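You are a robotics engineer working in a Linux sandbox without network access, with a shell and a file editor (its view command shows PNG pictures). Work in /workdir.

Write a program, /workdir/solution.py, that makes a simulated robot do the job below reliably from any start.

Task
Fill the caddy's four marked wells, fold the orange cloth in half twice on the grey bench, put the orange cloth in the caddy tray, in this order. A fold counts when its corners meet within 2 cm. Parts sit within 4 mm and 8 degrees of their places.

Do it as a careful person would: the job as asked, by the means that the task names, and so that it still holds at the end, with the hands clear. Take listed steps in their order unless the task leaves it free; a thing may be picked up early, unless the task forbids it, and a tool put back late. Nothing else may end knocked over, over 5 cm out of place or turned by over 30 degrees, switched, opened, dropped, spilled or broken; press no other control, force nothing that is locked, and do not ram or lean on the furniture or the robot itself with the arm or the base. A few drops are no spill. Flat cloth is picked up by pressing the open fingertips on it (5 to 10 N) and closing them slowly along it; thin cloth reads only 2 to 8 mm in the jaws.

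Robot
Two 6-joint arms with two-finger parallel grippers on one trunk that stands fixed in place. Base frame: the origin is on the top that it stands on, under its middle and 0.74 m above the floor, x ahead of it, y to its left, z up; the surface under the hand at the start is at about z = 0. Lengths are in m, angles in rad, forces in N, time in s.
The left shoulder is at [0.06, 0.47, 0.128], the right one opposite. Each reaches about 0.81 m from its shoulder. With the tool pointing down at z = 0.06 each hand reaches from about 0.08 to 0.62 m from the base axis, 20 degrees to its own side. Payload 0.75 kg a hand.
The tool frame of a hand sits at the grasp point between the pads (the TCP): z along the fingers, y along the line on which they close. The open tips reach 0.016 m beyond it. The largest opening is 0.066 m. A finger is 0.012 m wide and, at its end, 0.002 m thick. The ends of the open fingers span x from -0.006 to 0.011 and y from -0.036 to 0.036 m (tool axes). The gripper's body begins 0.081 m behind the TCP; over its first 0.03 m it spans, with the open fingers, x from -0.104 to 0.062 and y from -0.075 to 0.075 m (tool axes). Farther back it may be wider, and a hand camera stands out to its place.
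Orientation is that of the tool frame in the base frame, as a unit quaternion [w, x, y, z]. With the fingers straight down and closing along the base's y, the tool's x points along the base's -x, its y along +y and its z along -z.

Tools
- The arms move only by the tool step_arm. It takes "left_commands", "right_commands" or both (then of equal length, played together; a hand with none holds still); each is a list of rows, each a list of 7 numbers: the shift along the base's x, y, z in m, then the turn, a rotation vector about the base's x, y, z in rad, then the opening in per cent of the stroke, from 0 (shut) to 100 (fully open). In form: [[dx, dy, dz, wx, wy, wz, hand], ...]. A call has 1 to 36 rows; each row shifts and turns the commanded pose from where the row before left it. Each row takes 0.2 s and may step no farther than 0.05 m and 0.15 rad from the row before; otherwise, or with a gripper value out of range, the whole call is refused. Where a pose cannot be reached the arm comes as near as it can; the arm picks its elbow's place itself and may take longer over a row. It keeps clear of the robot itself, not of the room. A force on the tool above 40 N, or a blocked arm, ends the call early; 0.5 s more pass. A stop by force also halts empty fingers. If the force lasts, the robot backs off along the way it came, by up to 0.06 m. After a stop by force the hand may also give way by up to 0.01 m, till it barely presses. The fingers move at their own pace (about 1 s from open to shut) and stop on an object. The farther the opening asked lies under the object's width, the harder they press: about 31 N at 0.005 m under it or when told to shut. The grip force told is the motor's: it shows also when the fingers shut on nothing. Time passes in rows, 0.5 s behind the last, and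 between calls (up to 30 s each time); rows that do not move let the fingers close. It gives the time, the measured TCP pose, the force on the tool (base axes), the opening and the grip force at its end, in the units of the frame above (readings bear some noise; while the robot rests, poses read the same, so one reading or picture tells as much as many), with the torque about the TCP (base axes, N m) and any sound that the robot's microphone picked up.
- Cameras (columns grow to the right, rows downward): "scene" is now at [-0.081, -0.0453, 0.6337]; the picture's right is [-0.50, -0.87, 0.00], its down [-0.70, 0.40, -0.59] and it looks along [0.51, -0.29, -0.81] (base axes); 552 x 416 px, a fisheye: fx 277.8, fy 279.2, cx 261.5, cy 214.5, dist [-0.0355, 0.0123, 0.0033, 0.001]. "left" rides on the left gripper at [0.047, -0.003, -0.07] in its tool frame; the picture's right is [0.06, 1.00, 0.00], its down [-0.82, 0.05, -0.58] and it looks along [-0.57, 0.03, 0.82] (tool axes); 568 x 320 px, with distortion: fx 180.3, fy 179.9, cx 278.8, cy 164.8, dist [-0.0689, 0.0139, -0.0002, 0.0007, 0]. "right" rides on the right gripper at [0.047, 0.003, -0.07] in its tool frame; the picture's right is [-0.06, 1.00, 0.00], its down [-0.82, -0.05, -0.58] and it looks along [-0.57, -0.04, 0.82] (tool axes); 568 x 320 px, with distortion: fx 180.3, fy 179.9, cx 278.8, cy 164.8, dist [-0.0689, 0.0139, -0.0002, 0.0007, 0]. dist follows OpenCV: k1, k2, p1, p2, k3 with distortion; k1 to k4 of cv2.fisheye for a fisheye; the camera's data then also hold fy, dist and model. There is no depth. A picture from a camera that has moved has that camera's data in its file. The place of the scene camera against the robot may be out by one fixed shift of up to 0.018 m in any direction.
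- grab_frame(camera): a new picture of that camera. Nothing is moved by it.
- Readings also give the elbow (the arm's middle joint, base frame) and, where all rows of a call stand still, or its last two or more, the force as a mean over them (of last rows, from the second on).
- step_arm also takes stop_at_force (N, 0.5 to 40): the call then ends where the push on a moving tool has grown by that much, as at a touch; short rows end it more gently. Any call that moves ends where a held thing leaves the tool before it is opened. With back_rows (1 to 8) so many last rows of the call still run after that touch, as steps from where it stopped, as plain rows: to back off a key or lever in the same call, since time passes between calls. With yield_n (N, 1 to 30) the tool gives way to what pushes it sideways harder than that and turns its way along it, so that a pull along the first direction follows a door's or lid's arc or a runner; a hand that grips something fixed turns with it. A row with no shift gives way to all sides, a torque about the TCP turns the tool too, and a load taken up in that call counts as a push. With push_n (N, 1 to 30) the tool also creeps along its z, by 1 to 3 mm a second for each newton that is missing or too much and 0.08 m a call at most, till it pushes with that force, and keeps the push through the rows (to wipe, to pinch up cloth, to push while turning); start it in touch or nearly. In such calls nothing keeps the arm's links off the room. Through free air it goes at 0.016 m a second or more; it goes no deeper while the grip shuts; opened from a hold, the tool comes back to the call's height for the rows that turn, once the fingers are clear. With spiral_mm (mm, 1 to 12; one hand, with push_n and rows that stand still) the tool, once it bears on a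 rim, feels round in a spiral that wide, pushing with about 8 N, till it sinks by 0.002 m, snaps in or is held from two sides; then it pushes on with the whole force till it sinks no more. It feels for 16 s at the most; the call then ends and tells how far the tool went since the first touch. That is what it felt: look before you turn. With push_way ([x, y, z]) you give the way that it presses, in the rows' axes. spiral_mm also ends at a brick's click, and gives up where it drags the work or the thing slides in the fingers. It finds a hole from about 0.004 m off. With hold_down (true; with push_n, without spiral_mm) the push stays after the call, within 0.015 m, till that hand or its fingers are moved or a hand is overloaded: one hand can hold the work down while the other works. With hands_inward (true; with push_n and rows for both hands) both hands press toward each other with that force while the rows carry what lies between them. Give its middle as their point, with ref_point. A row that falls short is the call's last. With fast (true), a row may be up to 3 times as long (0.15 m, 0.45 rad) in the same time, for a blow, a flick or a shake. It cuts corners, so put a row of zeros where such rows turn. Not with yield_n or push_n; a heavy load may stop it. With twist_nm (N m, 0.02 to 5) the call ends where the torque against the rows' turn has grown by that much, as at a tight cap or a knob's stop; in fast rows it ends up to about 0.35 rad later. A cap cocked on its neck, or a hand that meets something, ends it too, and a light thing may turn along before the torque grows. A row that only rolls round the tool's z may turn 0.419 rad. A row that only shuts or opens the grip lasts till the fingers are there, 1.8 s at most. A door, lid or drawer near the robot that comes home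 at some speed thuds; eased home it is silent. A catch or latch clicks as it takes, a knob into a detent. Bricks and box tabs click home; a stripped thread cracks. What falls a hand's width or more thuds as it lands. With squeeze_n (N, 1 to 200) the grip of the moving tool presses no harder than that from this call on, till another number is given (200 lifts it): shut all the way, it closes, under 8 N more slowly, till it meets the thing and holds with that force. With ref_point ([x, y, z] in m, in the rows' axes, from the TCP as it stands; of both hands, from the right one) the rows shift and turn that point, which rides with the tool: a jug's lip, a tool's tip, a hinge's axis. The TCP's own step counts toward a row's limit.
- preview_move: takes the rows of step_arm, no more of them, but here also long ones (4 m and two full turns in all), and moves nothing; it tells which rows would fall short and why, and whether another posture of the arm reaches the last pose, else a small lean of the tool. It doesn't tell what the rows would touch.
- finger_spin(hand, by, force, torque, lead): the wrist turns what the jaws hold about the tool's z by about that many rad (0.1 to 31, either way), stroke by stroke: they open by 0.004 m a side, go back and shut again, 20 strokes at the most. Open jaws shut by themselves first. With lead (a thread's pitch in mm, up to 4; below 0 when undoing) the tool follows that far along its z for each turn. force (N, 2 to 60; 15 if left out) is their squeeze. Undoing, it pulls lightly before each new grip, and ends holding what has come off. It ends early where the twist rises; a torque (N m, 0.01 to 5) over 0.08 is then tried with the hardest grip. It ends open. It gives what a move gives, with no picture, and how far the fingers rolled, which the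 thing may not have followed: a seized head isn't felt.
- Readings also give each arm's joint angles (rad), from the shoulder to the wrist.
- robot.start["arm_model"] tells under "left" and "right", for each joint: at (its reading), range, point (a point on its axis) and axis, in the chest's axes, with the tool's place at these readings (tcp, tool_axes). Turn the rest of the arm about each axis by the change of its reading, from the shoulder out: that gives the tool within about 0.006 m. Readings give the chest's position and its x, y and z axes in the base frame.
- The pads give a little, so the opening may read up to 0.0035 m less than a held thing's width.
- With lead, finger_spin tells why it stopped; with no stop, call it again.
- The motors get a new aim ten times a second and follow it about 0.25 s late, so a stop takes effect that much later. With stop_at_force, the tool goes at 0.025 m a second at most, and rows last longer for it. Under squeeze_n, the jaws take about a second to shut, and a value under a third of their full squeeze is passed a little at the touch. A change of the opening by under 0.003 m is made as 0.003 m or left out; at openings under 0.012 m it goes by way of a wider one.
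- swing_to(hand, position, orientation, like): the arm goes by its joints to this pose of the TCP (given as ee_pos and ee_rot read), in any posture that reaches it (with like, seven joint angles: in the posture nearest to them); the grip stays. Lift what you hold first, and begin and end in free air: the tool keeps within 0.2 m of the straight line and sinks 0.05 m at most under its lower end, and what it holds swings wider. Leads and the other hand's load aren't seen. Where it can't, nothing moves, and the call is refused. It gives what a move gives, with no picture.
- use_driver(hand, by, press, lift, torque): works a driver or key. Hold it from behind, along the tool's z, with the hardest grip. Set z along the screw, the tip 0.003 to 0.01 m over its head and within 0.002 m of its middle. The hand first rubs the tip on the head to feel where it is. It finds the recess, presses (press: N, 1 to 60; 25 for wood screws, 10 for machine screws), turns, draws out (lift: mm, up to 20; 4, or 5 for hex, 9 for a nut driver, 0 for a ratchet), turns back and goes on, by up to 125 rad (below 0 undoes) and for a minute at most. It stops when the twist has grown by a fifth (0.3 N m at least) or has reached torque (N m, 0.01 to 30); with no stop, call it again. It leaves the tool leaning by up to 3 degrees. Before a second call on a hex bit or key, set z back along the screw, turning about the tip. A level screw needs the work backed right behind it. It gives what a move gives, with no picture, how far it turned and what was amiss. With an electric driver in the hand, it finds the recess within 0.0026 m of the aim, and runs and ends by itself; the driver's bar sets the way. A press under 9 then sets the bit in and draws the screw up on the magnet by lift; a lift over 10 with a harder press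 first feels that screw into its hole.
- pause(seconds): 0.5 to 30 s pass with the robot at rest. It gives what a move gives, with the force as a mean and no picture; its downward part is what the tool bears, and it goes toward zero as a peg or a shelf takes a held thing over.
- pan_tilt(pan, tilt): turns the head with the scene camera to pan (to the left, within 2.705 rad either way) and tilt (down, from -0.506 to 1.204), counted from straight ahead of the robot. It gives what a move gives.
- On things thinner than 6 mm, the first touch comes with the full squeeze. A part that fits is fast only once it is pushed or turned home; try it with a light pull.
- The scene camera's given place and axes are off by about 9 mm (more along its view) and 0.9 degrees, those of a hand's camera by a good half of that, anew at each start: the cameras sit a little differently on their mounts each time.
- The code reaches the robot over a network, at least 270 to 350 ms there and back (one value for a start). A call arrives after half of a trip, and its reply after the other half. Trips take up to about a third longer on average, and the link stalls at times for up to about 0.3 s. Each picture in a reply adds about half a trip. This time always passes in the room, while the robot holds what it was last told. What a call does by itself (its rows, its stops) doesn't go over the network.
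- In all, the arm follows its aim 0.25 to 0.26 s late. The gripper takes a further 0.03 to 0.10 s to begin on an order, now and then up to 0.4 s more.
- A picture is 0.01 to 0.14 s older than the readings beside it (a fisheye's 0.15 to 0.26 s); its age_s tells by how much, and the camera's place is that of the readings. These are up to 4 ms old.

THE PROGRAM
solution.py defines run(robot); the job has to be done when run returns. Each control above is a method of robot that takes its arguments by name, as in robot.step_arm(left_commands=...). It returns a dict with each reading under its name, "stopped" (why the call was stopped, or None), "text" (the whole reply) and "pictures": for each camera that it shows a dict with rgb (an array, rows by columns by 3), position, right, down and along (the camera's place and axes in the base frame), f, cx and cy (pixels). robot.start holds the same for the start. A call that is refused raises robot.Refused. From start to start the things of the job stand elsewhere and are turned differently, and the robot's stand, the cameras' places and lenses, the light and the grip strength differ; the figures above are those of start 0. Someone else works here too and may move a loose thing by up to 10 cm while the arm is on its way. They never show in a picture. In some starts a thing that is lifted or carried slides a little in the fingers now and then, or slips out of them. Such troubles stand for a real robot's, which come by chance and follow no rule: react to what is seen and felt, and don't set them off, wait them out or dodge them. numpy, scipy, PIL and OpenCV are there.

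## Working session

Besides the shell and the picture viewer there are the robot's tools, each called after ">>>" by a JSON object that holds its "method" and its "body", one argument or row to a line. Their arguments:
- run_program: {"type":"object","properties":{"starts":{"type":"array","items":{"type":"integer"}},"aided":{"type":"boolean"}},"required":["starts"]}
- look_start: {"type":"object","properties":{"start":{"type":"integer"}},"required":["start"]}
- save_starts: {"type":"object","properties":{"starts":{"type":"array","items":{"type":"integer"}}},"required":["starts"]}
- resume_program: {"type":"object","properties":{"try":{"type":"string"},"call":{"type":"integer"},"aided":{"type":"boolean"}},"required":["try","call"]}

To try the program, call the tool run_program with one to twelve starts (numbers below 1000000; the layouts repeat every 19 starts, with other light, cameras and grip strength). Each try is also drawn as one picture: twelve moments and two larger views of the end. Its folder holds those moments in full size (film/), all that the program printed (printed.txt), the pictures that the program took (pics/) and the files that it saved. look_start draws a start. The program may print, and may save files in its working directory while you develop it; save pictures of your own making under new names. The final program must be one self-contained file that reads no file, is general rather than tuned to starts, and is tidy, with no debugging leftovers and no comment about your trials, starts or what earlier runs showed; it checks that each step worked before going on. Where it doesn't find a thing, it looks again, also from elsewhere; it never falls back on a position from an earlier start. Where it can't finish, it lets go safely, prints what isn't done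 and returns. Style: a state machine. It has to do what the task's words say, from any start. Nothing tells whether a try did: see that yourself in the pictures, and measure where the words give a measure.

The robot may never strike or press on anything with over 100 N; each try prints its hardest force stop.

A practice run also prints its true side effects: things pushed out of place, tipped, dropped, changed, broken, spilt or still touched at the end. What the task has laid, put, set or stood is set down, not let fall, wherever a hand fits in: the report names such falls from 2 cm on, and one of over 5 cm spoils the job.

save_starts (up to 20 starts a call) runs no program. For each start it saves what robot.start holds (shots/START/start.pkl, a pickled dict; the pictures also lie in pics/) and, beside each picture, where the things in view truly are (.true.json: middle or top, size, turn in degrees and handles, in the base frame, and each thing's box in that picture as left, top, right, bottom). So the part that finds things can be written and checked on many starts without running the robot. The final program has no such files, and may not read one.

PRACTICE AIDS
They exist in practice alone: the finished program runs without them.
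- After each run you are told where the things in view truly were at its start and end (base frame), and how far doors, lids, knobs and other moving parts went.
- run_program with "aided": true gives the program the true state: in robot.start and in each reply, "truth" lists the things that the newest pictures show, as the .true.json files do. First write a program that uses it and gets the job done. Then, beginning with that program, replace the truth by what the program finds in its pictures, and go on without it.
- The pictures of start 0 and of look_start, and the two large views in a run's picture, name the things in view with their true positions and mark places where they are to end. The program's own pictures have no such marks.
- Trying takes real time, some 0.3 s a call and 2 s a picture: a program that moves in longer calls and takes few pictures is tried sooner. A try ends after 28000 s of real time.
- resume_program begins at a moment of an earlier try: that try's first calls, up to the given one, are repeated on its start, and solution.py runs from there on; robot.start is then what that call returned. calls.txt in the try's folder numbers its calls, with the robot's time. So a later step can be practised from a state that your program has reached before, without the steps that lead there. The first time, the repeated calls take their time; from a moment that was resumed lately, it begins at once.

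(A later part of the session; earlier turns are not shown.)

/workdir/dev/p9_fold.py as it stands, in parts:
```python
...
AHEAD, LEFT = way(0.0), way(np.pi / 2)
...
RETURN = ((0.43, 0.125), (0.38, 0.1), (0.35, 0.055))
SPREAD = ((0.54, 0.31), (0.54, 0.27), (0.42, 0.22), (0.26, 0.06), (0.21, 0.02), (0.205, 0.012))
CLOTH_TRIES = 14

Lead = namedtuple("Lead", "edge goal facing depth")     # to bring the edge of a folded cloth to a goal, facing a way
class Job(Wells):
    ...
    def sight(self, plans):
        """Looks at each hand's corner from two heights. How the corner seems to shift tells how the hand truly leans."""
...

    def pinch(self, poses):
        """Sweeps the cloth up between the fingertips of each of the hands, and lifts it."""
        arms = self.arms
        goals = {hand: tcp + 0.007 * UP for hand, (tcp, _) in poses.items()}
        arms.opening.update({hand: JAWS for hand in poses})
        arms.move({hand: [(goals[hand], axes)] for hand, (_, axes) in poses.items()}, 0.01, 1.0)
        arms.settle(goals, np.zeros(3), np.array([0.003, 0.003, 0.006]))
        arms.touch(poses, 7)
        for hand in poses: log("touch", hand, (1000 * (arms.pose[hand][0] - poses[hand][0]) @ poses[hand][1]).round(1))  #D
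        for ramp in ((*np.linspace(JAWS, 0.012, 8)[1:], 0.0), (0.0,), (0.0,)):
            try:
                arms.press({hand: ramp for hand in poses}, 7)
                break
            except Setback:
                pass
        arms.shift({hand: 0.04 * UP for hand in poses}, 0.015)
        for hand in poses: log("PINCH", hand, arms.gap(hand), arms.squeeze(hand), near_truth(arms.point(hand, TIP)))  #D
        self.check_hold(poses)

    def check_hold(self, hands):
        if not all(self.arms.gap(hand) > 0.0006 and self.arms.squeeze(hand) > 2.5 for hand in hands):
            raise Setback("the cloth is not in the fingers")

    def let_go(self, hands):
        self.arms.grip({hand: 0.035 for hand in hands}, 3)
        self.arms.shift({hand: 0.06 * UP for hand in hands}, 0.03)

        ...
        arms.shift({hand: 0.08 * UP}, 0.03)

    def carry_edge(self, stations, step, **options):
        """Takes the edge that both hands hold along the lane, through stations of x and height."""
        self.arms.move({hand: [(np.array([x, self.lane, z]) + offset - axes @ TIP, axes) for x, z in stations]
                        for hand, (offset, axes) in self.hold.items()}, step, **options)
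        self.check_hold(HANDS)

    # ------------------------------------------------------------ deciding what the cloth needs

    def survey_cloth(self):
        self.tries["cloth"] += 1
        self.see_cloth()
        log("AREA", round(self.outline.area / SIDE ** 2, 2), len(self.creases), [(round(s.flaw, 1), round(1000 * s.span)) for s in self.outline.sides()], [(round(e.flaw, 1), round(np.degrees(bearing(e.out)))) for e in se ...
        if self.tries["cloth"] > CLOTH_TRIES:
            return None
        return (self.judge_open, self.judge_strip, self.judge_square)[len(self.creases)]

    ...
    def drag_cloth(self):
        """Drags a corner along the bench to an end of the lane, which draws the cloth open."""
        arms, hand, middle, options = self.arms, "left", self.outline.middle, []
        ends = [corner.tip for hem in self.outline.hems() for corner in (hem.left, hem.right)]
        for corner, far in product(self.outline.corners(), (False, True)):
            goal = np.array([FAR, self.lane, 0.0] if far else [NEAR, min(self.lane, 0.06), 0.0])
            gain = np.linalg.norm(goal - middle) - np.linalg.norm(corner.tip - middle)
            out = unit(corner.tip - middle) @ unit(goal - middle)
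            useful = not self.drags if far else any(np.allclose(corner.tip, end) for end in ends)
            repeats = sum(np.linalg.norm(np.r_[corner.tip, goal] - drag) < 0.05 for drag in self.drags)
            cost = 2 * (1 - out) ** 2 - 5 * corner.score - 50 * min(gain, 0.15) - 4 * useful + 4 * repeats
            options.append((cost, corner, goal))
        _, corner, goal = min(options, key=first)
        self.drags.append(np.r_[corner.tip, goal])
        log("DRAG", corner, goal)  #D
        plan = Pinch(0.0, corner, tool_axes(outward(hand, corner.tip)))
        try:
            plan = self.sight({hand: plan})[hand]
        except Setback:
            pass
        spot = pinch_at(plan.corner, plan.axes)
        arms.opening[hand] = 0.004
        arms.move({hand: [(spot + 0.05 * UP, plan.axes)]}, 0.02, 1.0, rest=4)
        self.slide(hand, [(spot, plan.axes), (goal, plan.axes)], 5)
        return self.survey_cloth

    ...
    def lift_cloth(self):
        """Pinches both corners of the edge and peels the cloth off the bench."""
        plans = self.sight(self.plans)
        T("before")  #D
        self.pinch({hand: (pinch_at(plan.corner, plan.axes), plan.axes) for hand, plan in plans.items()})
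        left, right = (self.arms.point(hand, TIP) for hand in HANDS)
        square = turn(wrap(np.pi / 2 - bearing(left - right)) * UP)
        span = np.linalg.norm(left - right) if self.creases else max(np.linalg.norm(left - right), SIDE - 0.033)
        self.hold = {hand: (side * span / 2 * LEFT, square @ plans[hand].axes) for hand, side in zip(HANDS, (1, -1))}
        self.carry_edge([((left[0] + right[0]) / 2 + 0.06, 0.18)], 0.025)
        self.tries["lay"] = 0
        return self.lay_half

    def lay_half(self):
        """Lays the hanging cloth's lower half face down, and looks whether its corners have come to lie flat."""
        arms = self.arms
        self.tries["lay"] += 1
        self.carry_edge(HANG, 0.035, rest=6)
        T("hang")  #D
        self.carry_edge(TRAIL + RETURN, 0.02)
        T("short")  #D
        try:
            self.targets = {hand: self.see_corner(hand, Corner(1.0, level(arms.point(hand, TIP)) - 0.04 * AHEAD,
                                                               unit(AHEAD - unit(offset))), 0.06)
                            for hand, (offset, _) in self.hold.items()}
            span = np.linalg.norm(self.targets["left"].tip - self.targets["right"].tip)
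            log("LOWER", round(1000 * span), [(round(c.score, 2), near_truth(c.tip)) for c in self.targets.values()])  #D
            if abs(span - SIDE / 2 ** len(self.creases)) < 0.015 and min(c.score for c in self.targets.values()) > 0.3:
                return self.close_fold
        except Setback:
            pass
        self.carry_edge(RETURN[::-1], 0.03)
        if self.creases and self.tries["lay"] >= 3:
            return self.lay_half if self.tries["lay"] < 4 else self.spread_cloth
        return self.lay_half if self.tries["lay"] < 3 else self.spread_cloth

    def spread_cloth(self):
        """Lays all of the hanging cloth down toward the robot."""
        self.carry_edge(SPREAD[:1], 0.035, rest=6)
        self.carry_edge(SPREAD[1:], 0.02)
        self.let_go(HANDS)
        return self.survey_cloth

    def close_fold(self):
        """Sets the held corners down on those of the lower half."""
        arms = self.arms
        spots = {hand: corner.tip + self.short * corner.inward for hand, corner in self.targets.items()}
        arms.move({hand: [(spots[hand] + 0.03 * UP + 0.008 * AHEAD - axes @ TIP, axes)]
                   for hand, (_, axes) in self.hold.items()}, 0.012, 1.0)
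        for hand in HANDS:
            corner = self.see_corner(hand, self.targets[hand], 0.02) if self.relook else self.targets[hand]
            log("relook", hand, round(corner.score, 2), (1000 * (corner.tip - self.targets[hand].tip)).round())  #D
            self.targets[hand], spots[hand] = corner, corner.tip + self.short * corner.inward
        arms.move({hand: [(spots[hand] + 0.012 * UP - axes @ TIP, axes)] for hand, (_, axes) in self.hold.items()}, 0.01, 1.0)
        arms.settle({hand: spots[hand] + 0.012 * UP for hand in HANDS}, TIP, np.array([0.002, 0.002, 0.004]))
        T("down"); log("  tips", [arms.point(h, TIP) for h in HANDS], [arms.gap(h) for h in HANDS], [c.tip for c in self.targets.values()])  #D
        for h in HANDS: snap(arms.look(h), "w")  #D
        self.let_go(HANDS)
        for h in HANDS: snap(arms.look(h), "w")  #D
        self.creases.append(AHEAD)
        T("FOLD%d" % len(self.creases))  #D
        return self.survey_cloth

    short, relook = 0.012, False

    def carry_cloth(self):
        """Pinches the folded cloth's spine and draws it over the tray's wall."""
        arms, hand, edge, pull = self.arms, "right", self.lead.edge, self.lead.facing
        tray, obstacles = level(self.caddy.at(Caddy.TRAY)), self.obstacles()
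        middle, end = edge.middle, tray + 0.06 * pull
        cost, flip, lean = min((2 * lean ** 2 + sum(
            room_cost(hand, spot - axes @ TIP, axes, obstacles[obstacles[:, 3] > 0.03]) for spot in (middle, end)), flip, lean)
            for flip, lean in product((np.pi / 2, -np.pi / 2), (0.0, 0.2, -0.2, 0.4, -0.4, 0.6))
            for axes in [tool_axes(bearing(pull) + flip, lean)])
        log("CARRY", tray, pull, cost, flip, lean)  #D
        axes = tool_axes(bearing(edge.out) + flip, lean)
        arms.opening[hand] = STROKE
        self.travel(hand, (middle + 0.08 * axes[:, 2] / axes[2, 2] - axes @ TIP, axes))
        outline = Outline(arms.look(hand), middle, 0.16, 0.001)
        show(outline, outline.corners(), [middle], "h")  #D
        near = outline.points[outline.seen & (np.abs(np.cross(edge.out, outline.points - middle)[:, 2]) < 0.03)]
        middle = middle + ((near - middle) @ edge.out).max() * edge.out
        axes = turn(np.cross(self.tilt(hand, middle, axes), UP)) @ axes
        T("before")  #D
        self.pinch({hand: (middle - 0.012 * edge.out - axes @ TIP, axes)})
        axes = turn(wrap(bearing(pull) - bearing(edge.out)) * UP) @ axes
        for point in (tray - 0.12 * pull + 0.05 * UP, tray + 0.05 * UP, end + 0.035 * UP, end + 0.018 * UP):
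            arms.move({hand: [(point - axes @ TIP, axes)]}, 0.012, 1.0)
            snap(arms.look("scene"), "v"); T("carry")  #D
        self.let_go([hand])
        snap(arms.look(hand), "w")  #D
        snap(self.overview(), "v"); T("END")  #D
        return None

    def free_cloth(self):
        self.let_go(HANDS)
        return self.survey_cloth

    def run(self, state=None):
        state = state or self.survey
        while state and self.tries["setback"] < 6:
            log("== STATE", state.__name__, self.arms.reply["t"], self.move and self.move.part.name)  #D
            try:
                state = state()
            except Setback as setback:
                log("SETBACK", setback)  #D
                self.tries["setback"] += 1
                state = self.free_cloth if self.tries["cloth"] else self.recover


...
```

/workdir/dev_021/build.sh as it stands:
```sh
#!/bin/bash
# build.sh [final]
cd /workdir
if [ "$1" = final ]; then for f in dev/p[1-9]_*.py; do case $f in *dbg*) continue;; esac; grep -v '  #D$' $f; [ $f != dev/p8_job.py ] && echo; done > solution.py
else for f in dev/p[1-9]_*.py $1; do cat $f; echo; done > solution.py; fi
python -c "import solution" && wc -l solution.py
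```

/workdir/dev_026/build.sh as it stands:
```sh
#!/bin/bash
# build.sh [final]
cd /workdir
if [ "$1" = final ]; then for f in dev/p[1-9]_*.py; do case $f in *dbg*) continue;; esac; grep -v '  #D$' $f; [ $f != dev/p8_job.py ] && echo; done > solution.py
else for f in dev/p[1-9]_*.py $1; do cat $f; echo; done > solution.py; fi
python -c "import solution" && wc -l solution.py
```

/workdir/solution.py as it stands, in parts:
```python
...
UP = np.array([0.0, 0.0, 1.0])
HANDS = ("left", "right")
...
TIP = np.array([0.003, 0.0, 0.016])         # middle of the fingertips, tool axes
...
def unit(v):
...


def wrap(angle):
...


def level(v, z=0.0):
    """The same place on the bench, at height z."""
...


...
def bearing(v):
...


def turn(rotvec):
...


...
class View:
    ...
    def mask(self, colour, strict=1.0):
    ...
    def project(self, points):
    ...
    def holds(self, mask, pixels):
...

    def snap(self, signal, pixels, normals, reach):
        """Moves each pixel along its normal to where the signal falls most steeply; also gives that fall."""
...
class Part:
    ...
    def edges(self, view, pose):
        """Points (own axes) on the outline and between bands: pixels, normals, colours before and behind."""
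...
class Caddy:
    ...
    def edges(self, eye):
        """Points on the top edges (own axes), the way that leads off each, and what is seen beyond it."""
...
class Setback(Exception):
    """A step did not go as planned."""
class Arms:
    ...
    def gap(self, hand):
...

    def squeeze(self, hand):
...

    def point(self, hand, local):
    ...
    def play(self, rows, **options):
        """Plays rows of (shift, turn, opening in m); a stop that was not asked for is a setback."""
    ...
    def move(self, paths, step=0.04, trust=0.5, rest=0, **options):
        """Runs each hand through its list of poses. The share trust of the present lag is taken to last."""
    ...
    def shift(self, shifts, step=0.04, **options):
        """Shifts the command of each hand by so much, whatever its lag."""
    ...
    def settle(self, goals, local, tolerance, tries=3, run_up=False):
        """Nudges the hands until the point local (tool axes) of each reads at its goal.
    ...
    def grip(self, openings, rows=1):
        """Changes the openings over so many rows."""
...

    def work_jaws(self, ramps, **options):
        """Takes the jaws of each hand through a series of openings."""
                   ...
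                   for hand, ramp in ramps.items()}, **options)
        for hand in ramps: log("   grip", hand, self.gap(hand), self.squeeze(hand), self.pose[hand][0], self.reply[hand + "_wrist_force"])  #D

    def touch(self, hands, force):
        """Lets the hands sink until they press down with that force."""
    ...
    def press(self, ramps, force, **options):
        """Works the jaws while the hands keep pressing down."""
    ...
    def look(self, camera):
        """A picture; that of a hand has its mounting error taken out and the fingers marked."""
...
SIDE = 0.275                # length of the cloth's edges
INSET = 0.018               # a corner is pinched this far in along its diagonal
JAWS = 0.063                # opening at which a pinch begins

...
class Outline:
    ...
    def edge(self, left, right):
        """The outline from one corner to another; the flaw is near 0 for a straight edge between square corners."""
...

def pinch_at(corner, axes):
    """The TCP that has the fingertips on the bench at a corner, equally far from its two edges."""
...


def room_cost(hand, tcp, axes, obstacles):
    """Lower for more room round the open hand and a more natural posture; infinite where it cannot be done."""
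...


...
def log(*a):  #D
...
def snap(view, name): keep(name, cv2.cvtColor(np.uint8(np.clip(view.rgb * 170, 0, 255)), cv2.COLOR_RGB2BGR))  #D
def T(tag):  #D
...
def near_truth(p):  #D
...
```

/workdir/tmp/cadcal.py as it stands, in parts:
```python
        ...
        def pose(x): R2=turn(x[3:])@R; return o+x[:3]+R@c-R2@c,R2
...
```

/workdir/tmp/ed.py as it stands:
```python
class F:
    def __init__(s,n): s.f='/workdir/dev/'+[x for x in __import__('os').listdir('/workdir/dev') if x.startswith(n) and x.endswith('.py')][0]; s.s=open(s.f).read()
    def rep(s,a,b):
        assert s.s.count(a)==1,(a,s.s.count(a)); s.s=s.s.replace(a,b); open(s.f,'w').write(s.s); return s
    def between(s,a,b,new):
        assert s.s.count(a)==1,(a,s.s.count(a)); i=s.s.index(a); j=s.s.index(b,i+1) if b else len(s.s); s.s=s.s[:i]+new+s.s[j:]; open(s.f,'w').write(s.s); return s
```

View /workdir/tmp/a.png

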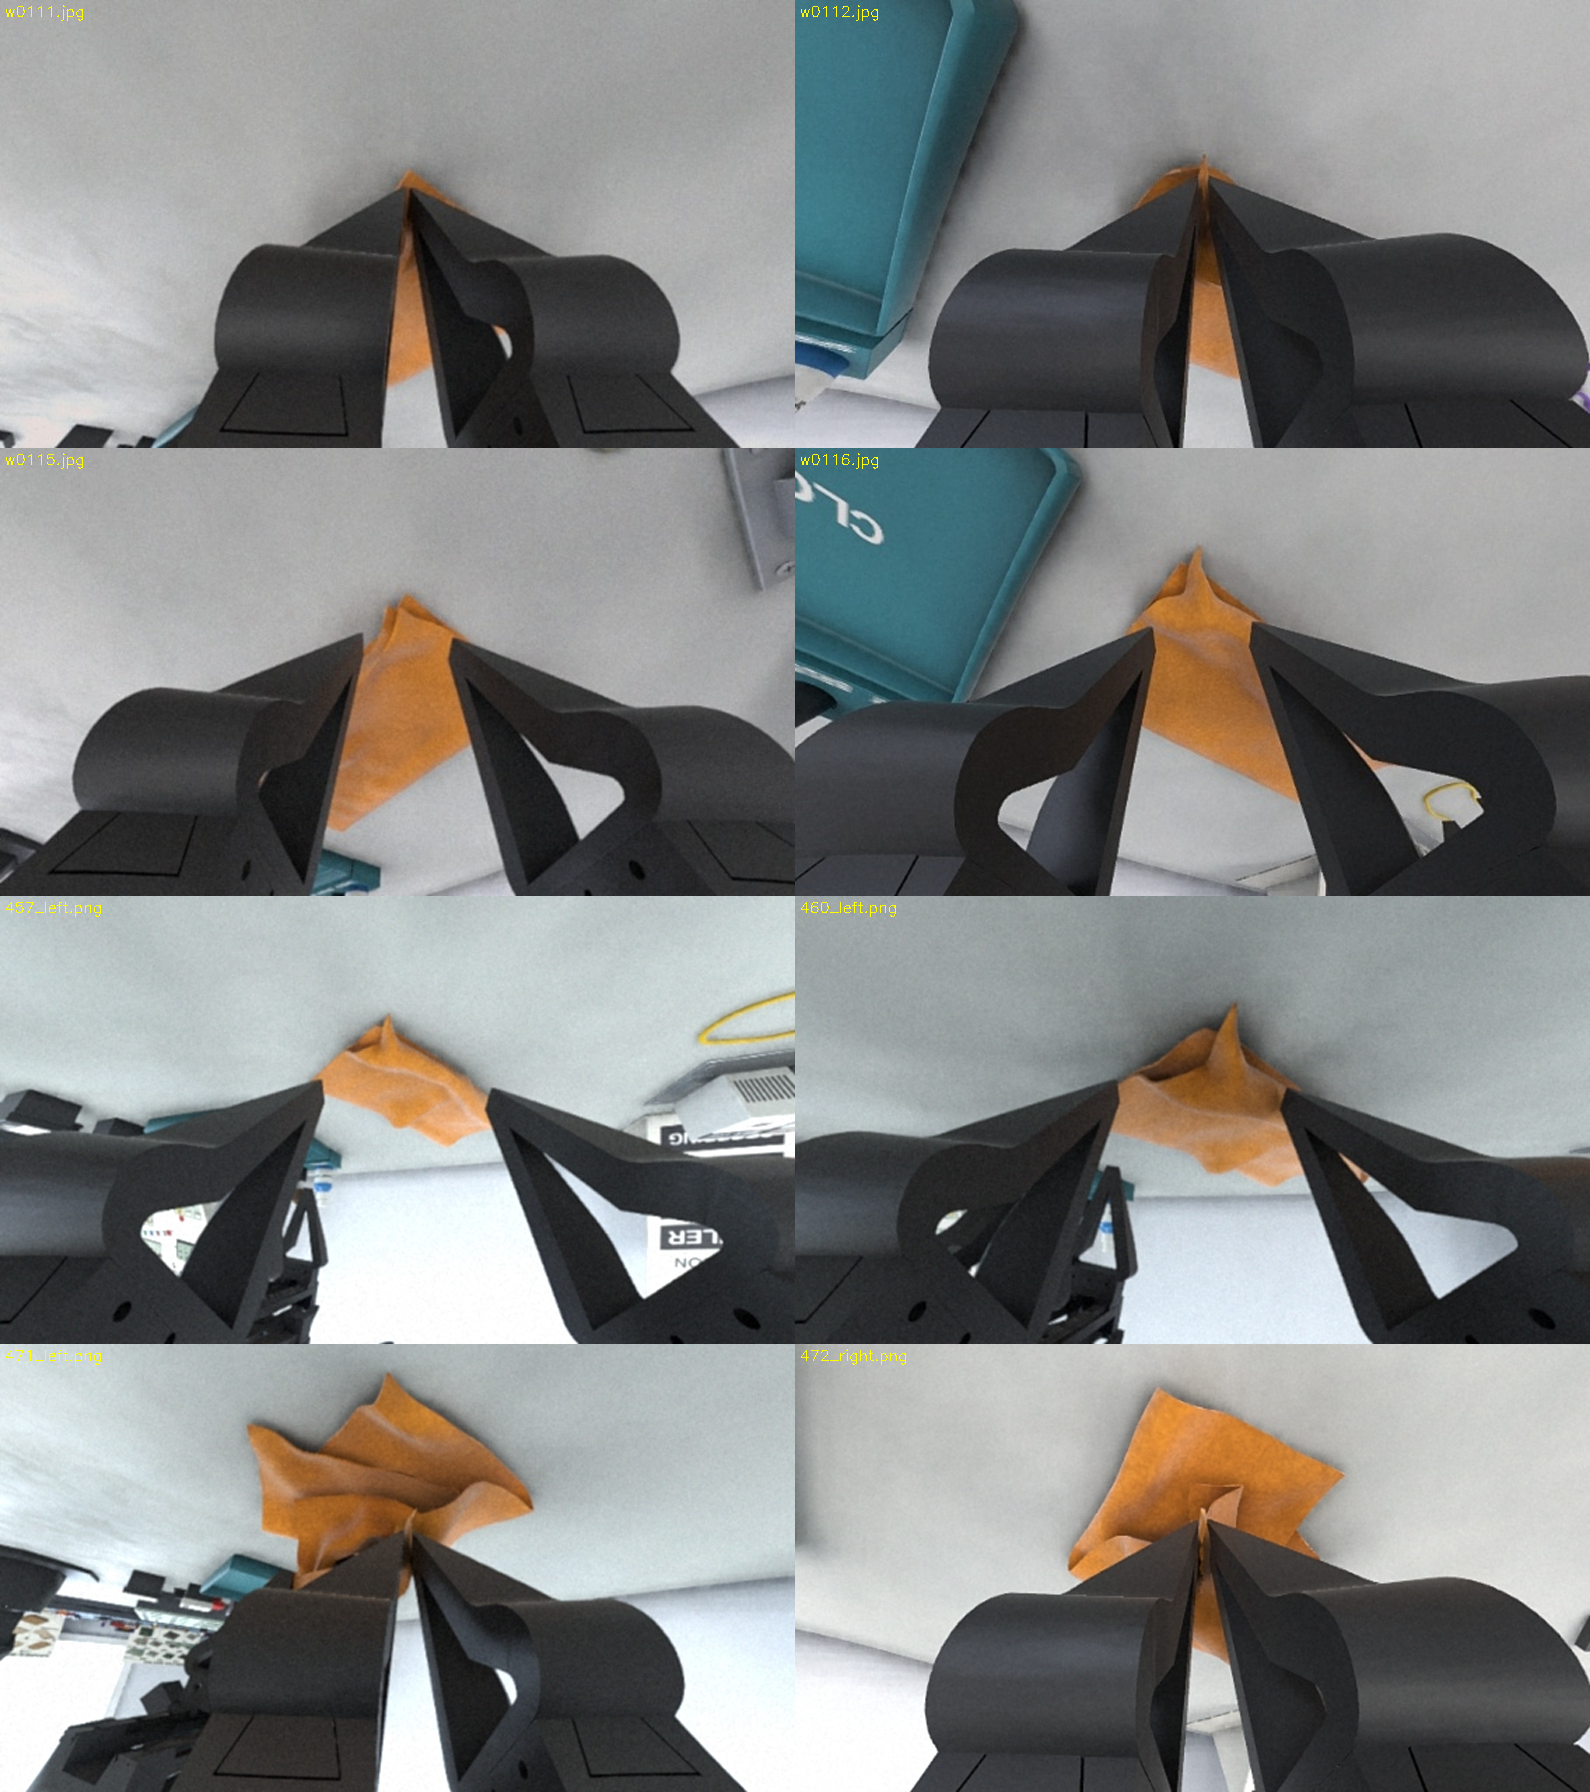

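```bash
cd /workdir; cat > tmp/e.py <<'EOF'
exec(open('/workdir/tmp/ed.py').read())
g=F('p5')
g.rep('''INSET = 0.018               # a corner is pinched this far in along its diagonal
''','''INSET = 0.019               # a corner is pinched this far in along its diagonal
''')
g.between('''def pinch_at(''','''def room_cost''','''def pinch_at(corner, axes, inset=INSET):
    """The TCP that has the fingertips on the bench at a corner, equally far from its two edges.

    An upright finger meets the cloth with its inner edge, a leaning one stands on its outer edge."""
    jaws = unit(level(axes[:, 1]))
    toe = TIP + [np.interp(-axes[2, 0], (0.0, 0.25), (-0.005, 0.005)), 0, 0]
    return corner.tip + inset * (corner.inward + (jaws @ corner.inward) * jaws) - axes @ toe


''')
a=F('p3')
a.between('''    def work_jaws(''','''        for hand in ramps: log''','''    def work_jaws(self, ramps, shifts=None, **options):
        """Takes the jaws of each hand through a series of openings, with a shift for each if shifts are given."""
        rows = {hand: np.c_[np.zeros((len(ramp) + 1, 6)), [*ramp, ramp[-1]]] for hand, ramp in ramps.items()}
        for hand in shifts or ():
            rows[hand][:-1, :3] = shifts[hand]
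        self.opening.update({hand: ramp[-1] for hand, ramp in ramps.items()})
        self.play(rows, **options)
''')
f=F('p9')
f.between('''    def pinch(self, poses):''','''    def check_hold''','''    def pinch(self, poses, advances):
        """Sweeps the cloth up between the fingertips, which advance as they close so as not to squeeze it out."""
        arms = self.arms
        goals = {hand: tcp + 0.007 * UP for hand, (tcp, _) in poses.items()}
        arms.opening.update({hand: JAWS for hand in poses})
        arms.move({hand: [(goals[hand], axes)] for hand, (_, axes) in poses.items()}, 0.01, 1.0)
        arms.settle(goals, np.zeros(3), np.array([0.003, 0.003, 0.006]))
        arms.touch(poses, 7)
        for hand in poses: log("touch", hand, (1000 * (arms.pose[hand][0] - poses[hand][0]) @ poses[hand][1]).round(1))  #D
        for _ in range(4):
            ramp = CLOSING[CLOSING < max(0.004, min(map(arms.gap, poses)) - 0.003)]
            try:
                arms.press({hand: ramp for hand in poses}, 7,
                           shifts={hand: np.outer(ramp < 0.05, advance) / 7 for hand, advance in advances.items()})
                break
            except Setback:
                pass
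        for hand in poses: log("closed", hand, (1000 * (arms.pose[hand][0] - poses[hand][0]) @ poses[hand][1]).round(1), arms.gap(hand))  #D

''')
f.rep('''CLOTH_TRIES = 14
''','''CLOSING = np.array([0.056, 0.049, 0.042, 0.035, 0.028, 0.02, 0.012, 0.0])       # openings of a pinch, row by row
CLOTH_TRIES = 14
''')
f.rep('''        if not all(self.arms.gap(hand) > 0.0006''','''        for hand in hands: log("HOLD", hand, self.arms.gap(hand), self.arms.squeeze(hand), near_truth(self.arms.point(hand, TIP)))  #D
        if not all(self.arms.gap(hand) > 0.0006''')
f.rep('''        spot = pinch_at(plan.corner, plan.axes)
''','''        spot = plan.corner.tip + 0.018 * plan.corner.inward - plan.axes @ TIP
''')
f.between('''        plans = self.sight(self.plans)''','''        self.tries["lay"] = 0''','''        arms, plans = self.arms, self.sight(self.plans)
        T("before")  #D
        insets = {"left": INSET + self.deeper * len(self.creases) + 0.004 * self.tries["layer"], "right": INSET}
        self.pinch({hand: (pinch_at(plan.corner, plan.axes, insets[hand]), plan.axes) for hand, plan in plans.items()},
                   {hand: self.advance * insets[hand] * plan.corner.inward for hand, plan in plans.items()})
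        left, right = (arms.point(hand, TIP) for hand in HANDS)
        square = turn(wrap(np.pi / 2 - bearing(left - right)) * UP)
        peel = 0.035 * UP + 0.025 * square[0]
        arms.shift({hand: peel for hand in HANDS}, 0.015)
        T("peeled"); log("PINCH", round(1000 * np.linalg.norm(left - right)), insets)  #D
        try:
            self.check_hold(HANDS)
            if self.creases:
                self.check_bare("left", plans["left"].corner)
        except Setback:
            arms.shift({hand: 0.008 * UP - peel for hand in HANDS}, 0.015)
            raise
        span = np.linalg.norm(left - right) if self.creases else max(np.linalg.norm(left - right), SIDE - 0.04)
        self.hold = {hand: (side * span / 2 * LEFT, square @ plans[hand].axes) for hand, side in zip(HANDS, (1, -1))}
        self.carry_edge([((left[0] + right[0]) / 2 + 0.06, 0.18)], 0.025)
''')
f.rep('''    def lay_half(self):''','''    def check_bare(self, hand, corner):
        """Looks whether a layer has stayed behind where a corner was taken up."""
        view = self.arms.look(hand)
        snap(view, "w")  #D
        spots = view.project(corner.tip + np.linspace(0.008, 0.022, 8)[:, None] * corner.inward)
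        log("BARE", view.holds(view.mask("orange") & view.free, spots).mean(), view.holds(view.free, spots).mean())  #D
        if view.holds(view.mask("orange") & view.free, spots).mean() > 0.5:
            self.tries["layer"] += 1
            raise Setback("a layer of the cloth has stayed behind")

    def lay_half(self):''')
f.rep('''        self.check_hold(HANDS)

    # ------------------------------------------------------------ deciding''','''
    # ------------------------------------------------------------ deciding''')
f.rep('''        T("hang")  #D
''','''        self.check_hold(HANDS)
        T("hang")  #D
''')
f.rep('''for c in self.targets.values()) > 0.3:''','''for c in self.targets.values()) > 0.18:''')
f.rep('''< 0.015 and min''','''< 0.018 and min''')
f.rep('''        self.carry_edge(RETURN[::-1], 0.03)
        if self.creases and self.tries["lay"] >= 3:
            return self.lay_half if self.tries["lay"] < 4 else self.spread_cloth
''','''        if self.creases and self.tries["lay"] >= 3 and self.targets: return self.close_fold  #D
        self.carry_edge(RETURN[::-1], 0.03)
''')
f.rep('''        self.tries["lay"] += 1
''','''        self.tries["lay"] += 1
        self.targets = None
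''')
f.rep('''        self.carry_edge(SPREAD[:1], 0.035, rest=6)
        self.carry_edge(SPREAD[1:], 0.02)
        self.let_go(HANDS)
''','''        hold = self.hold
        self.carry_edge(SPREAD[:1], 0.035, rest=6)
        self.carry_edge(SPREAD[1:], 0.02)
        self.let_go(HANDS)
'''.replace("        hold = self.hold\n",""))
f.rep('''        self.arms.grip({hand: 0.035 for hand in hands}, 3)
''','''        self.hold = None
        self.arms.grip({hand: 0.035 for hand in hands}, 3)
''')
f.between('''        spots = {hand: corner.tip + self.short''','''        T("down")''','''        left, right = self.targets["left"].tip, self.targets["right"].tip
        along, span = unit(left - right), 2 * self.hold["left"][0][1]
        slack = max(np.linalg.norm(left - right) - span - 0.004, 0.016)
        share = 0.4 if self.creases else 0.5
        inward = self.short * np.cross(along, UP)
        spots = {"left": left + inward - share * slack * along, "right": right + inward + (1 - share) * slack * along}
        arms.move({hand: [(spots[hand] + lift - axes @ TIP, axes) for lift in (0.03 * UP + inward, 0.012 * UP)]
                   for hand, (_, axes) in self.hold.items()}, 0.01, 1.0)
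        arms.settle({hand: spots[hand] + 0.012 * UP for hand in HANDS}, TIP, np.array([0.002, 0.002, 0.004]))
''')
f.rep('''    short, relook = 0.012, False
''','''    short, deeper, advance = 0.009, 0.006, 1.0
''')
f.rep('''        for h in HANDS: snap(arms.look(h), "w")  #D
        self.let_go(HANDS)''','''        self.let_go(HANDS)''')
f.rep('''        self.pinch({hand: (middle - 0.012 * edge.out - axes @ TIP, axes)})
''','''        self.pinch({hand: (middle - 0.012 * edge.out - axes @ TIP, axes)}, {})
        arms.shift({hand: 0.035 * UP}, 0.015)
        self.check_hold([hand])
''')
f.rep('''    def free_cloth(self):
        self.let_go(HANDS)
''','''    def free_cloth(self):
        """Lays down whatever of the cloth is still held, and lets go."""
        hanging, self.tries["lay"] = self.hold and self.tries["lay"] < 9, 9
        if hanging:
            return self.spread_cloth
        self.let_go(HANDS)
''')
f.rep('''        self.carry_edge([((left[0] + right[0]) / 2 + 0.06, 0.18)], 0.025)
        self.tries["lay"] = 0
''','''        self.tries["lay"] = 0
        self.carry_edge([((left[0] + right[0]) / 2 + 0.06, 0.18)], 0.025)
''')
f.rep('''        while state and self.tries["setback"] < 6:
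''','''        began = time.time()  #D
        while state and self.tries["setback"] < 6:
            if time.time() - began > 2100: break  #D
''')
EOF
python tmp/e.py; dev/build.sh; python -c "import ast;ast.parse(open('solution.py').read())"; sed -n '/def lift_cloth/,/def carry_cloth/p' dev/p9_fold.py; for s in 0 4 9 18; do grep -m1 "STATE survey_cloth\|STATE drag\|STATE see_cloth" runs/021_start$s/log.txt; done
```

```text
1822 solution.py
    def lift_cloth(self):
        """Pinches both corners of the edge and peels the cloth off the bench."""
        arms, plans = self.arms, self.sight(self.plans)
        T("before")  #D
        insets = {"left": INSET + self.deeper * len(self.creases) + 0.004 * self.tries["layer"], "right": INSET}
        self.pinch({hand: (pinch_at(plan.corner, plan.axes, insets[hand]), plan.axes) for hand, plan in plans.items()},
                   {hand: self.advance * insets[hand] * plan.corner.inward for hand, plan in plans.items()})
        left, right = (arms.point(hand, TIP) for hand in HANDS)
        square = turn(wrap(np.pi / 2 - bearing(left - right)) * UP)
        peel = 0.035 * UP + 0.025 * square[0]
        arms.shift({hand: peel for hand in HANDS}, 0.015)
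        T("peeled"); log("PINCH", round(1000 * np.linalg.norm(left - right)), insets)  #D
        try:
            self.check_hold(HANDS)
            if self.creases:
                self.check_bare("left", plans["left"].corner)
        except Setback:
            arms.shift({hand: 0.008 * UP - peel for hand in HANDS}, 0.015)
            raise
        span = np.linalg.norm(left - right) if self.creases else max(np.linalg.norm(left - right), SIDE - 0.04)
        self.hold = {hand: (side * span / 2 * LEFT, square @ plans[hand].axes) for hand, side in zip(HANDS, (1, -1))}
        self.tries["lay"] = 0
        self.carry_edge([((left[0] + right[0]) / 2 + 0.06, 0.18)], 0.025)
        return self.lay_half

    def check_bare(self, hand, corner):
        """Looks whether a layer has stayed behind where a corner was taken up."""
        view = self.arms.look(hand)
        snap(view, "w")  #D
        spots = view.project(corner.tip + np.linspace(0.008, 0.022, 8)[:, None] * corner.inward)
        log("BARE", view.holds(view.mask("orange") & view.free, spots).mean(), view.holds(view.free, spots).mean())  #D
        if view.holds(view.mask("orange") & view.free, spots).mean() > 0.5:
            self.tries["layer"] += 1
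            raise Setback("a layer of the cloth has stayed behind")

    def lay_half(self):
        """Lays the hanging cloth's lower half face down, and looks whether its corners have come to lie flat."""
        arms = self.arms
        self.tries["lay"] += 1
        self.targets = None
        self.carry_edge(HANG, 0.035, rest=6)
        self.check_hold(HANDS)
        T("hang")  #D
        self.carry_edge(TRAIL + RETURN, 0.02)
        T("short")  #D
        try:
            self.targets = {hand: self.see_corner(hand, Corner(1.0, level(arms.point(hand, TIP)) - 0.04 * AHEAD,
                                                               unit(AHEAD - unit(offset))), 0.06)
                            for hand, (offset, _) in self.hold.items()}
            span = np.linalg.norm(self.targets["left"].tip - self.targets["right"].tip)
            log("LOWER", round(1000 * span), [(round(c.score, 2), near_truth(c.tip)) for c in self.targets.values()])  #D
            if abs(span - SIDE / 2 ** len(self.creases)) < 0.018 and min(c.score for c in self.targets.values()) > 0.18:
                return self.close_fold
        except Setback:
            pass
        if self.creases and self.tries["lay"] >= 3 and self.targets: return self.close_fold  #D
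        self.carry_edge(RETURN[::-1], 0.03)
        return self.lay_half if self.tries["lay"] < 3 else self.spread_cloth

    def spread_cloth(self):
        """Lays all of the hanging cloth down toward the robot."""
        self.carry_edge(SPREAD[:1], 0.035, rest=6)
        self.carry_edge(SPREAD[1:], 0.02)
        self.let_go(HANDS)
        return self.survey_cloth

    def close_fold(self):
        """Sets the held corners down on those of the lower half."""
        arms = self.arms
        left, right = self.targets["left"].tip, self.targets["right"].tip
        along, span = unit(left - right), 2 * self.hold["left"][0][1]
        slack = max(np.linalg.norm(left - right) - span - 0.004, 0.016)
        share = 0.4 if self.creases else 0.5
        inward = self.short * np.cross(along, UP)
        spots = {"left": left + inward - share * slack * along, "right": right + inward + (1 - share) * slack * along}
        arms.move({hand: [(spots[hand] + lift - axes @ TIP, axes) for lift in (0.03 * UP + inward, 0.012 * UP)]
                   for hand, (_, axes) in self.hold.items()}, 0.01, 1.0)
        arms.settle({hand: spots[hand] + 0.012 * UP for hand in HANDS}, TIP, np.array([0.002, 0.002, 0.004]))
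        T("down"); log("  tips", [arms.point(h, TIP) for h in HANDS], [arms.gap(h) for h in HANDS], [c.tip for c in self.targets.values()])  #D
        self.let_go(HANDS)
        for h in HANDS: snap(arms.look(h), "w")  #D
        self.creases.append(AHEAD)
        T("FOLD%d" % len(self.creases))  #D
        return self.survey_cloth

    short, deeper, advance = 0.009, 0.006, 1.0

    def carry_cloth(self):
#112 == STATE survey_cloth 189.6 spray bottle
#121 == STATE survey_cloth 209.7 air duster
#136 == STATE survey_cloth 234.3 air duster
#116 == STATE survey_cloth 207.6 air duster
```

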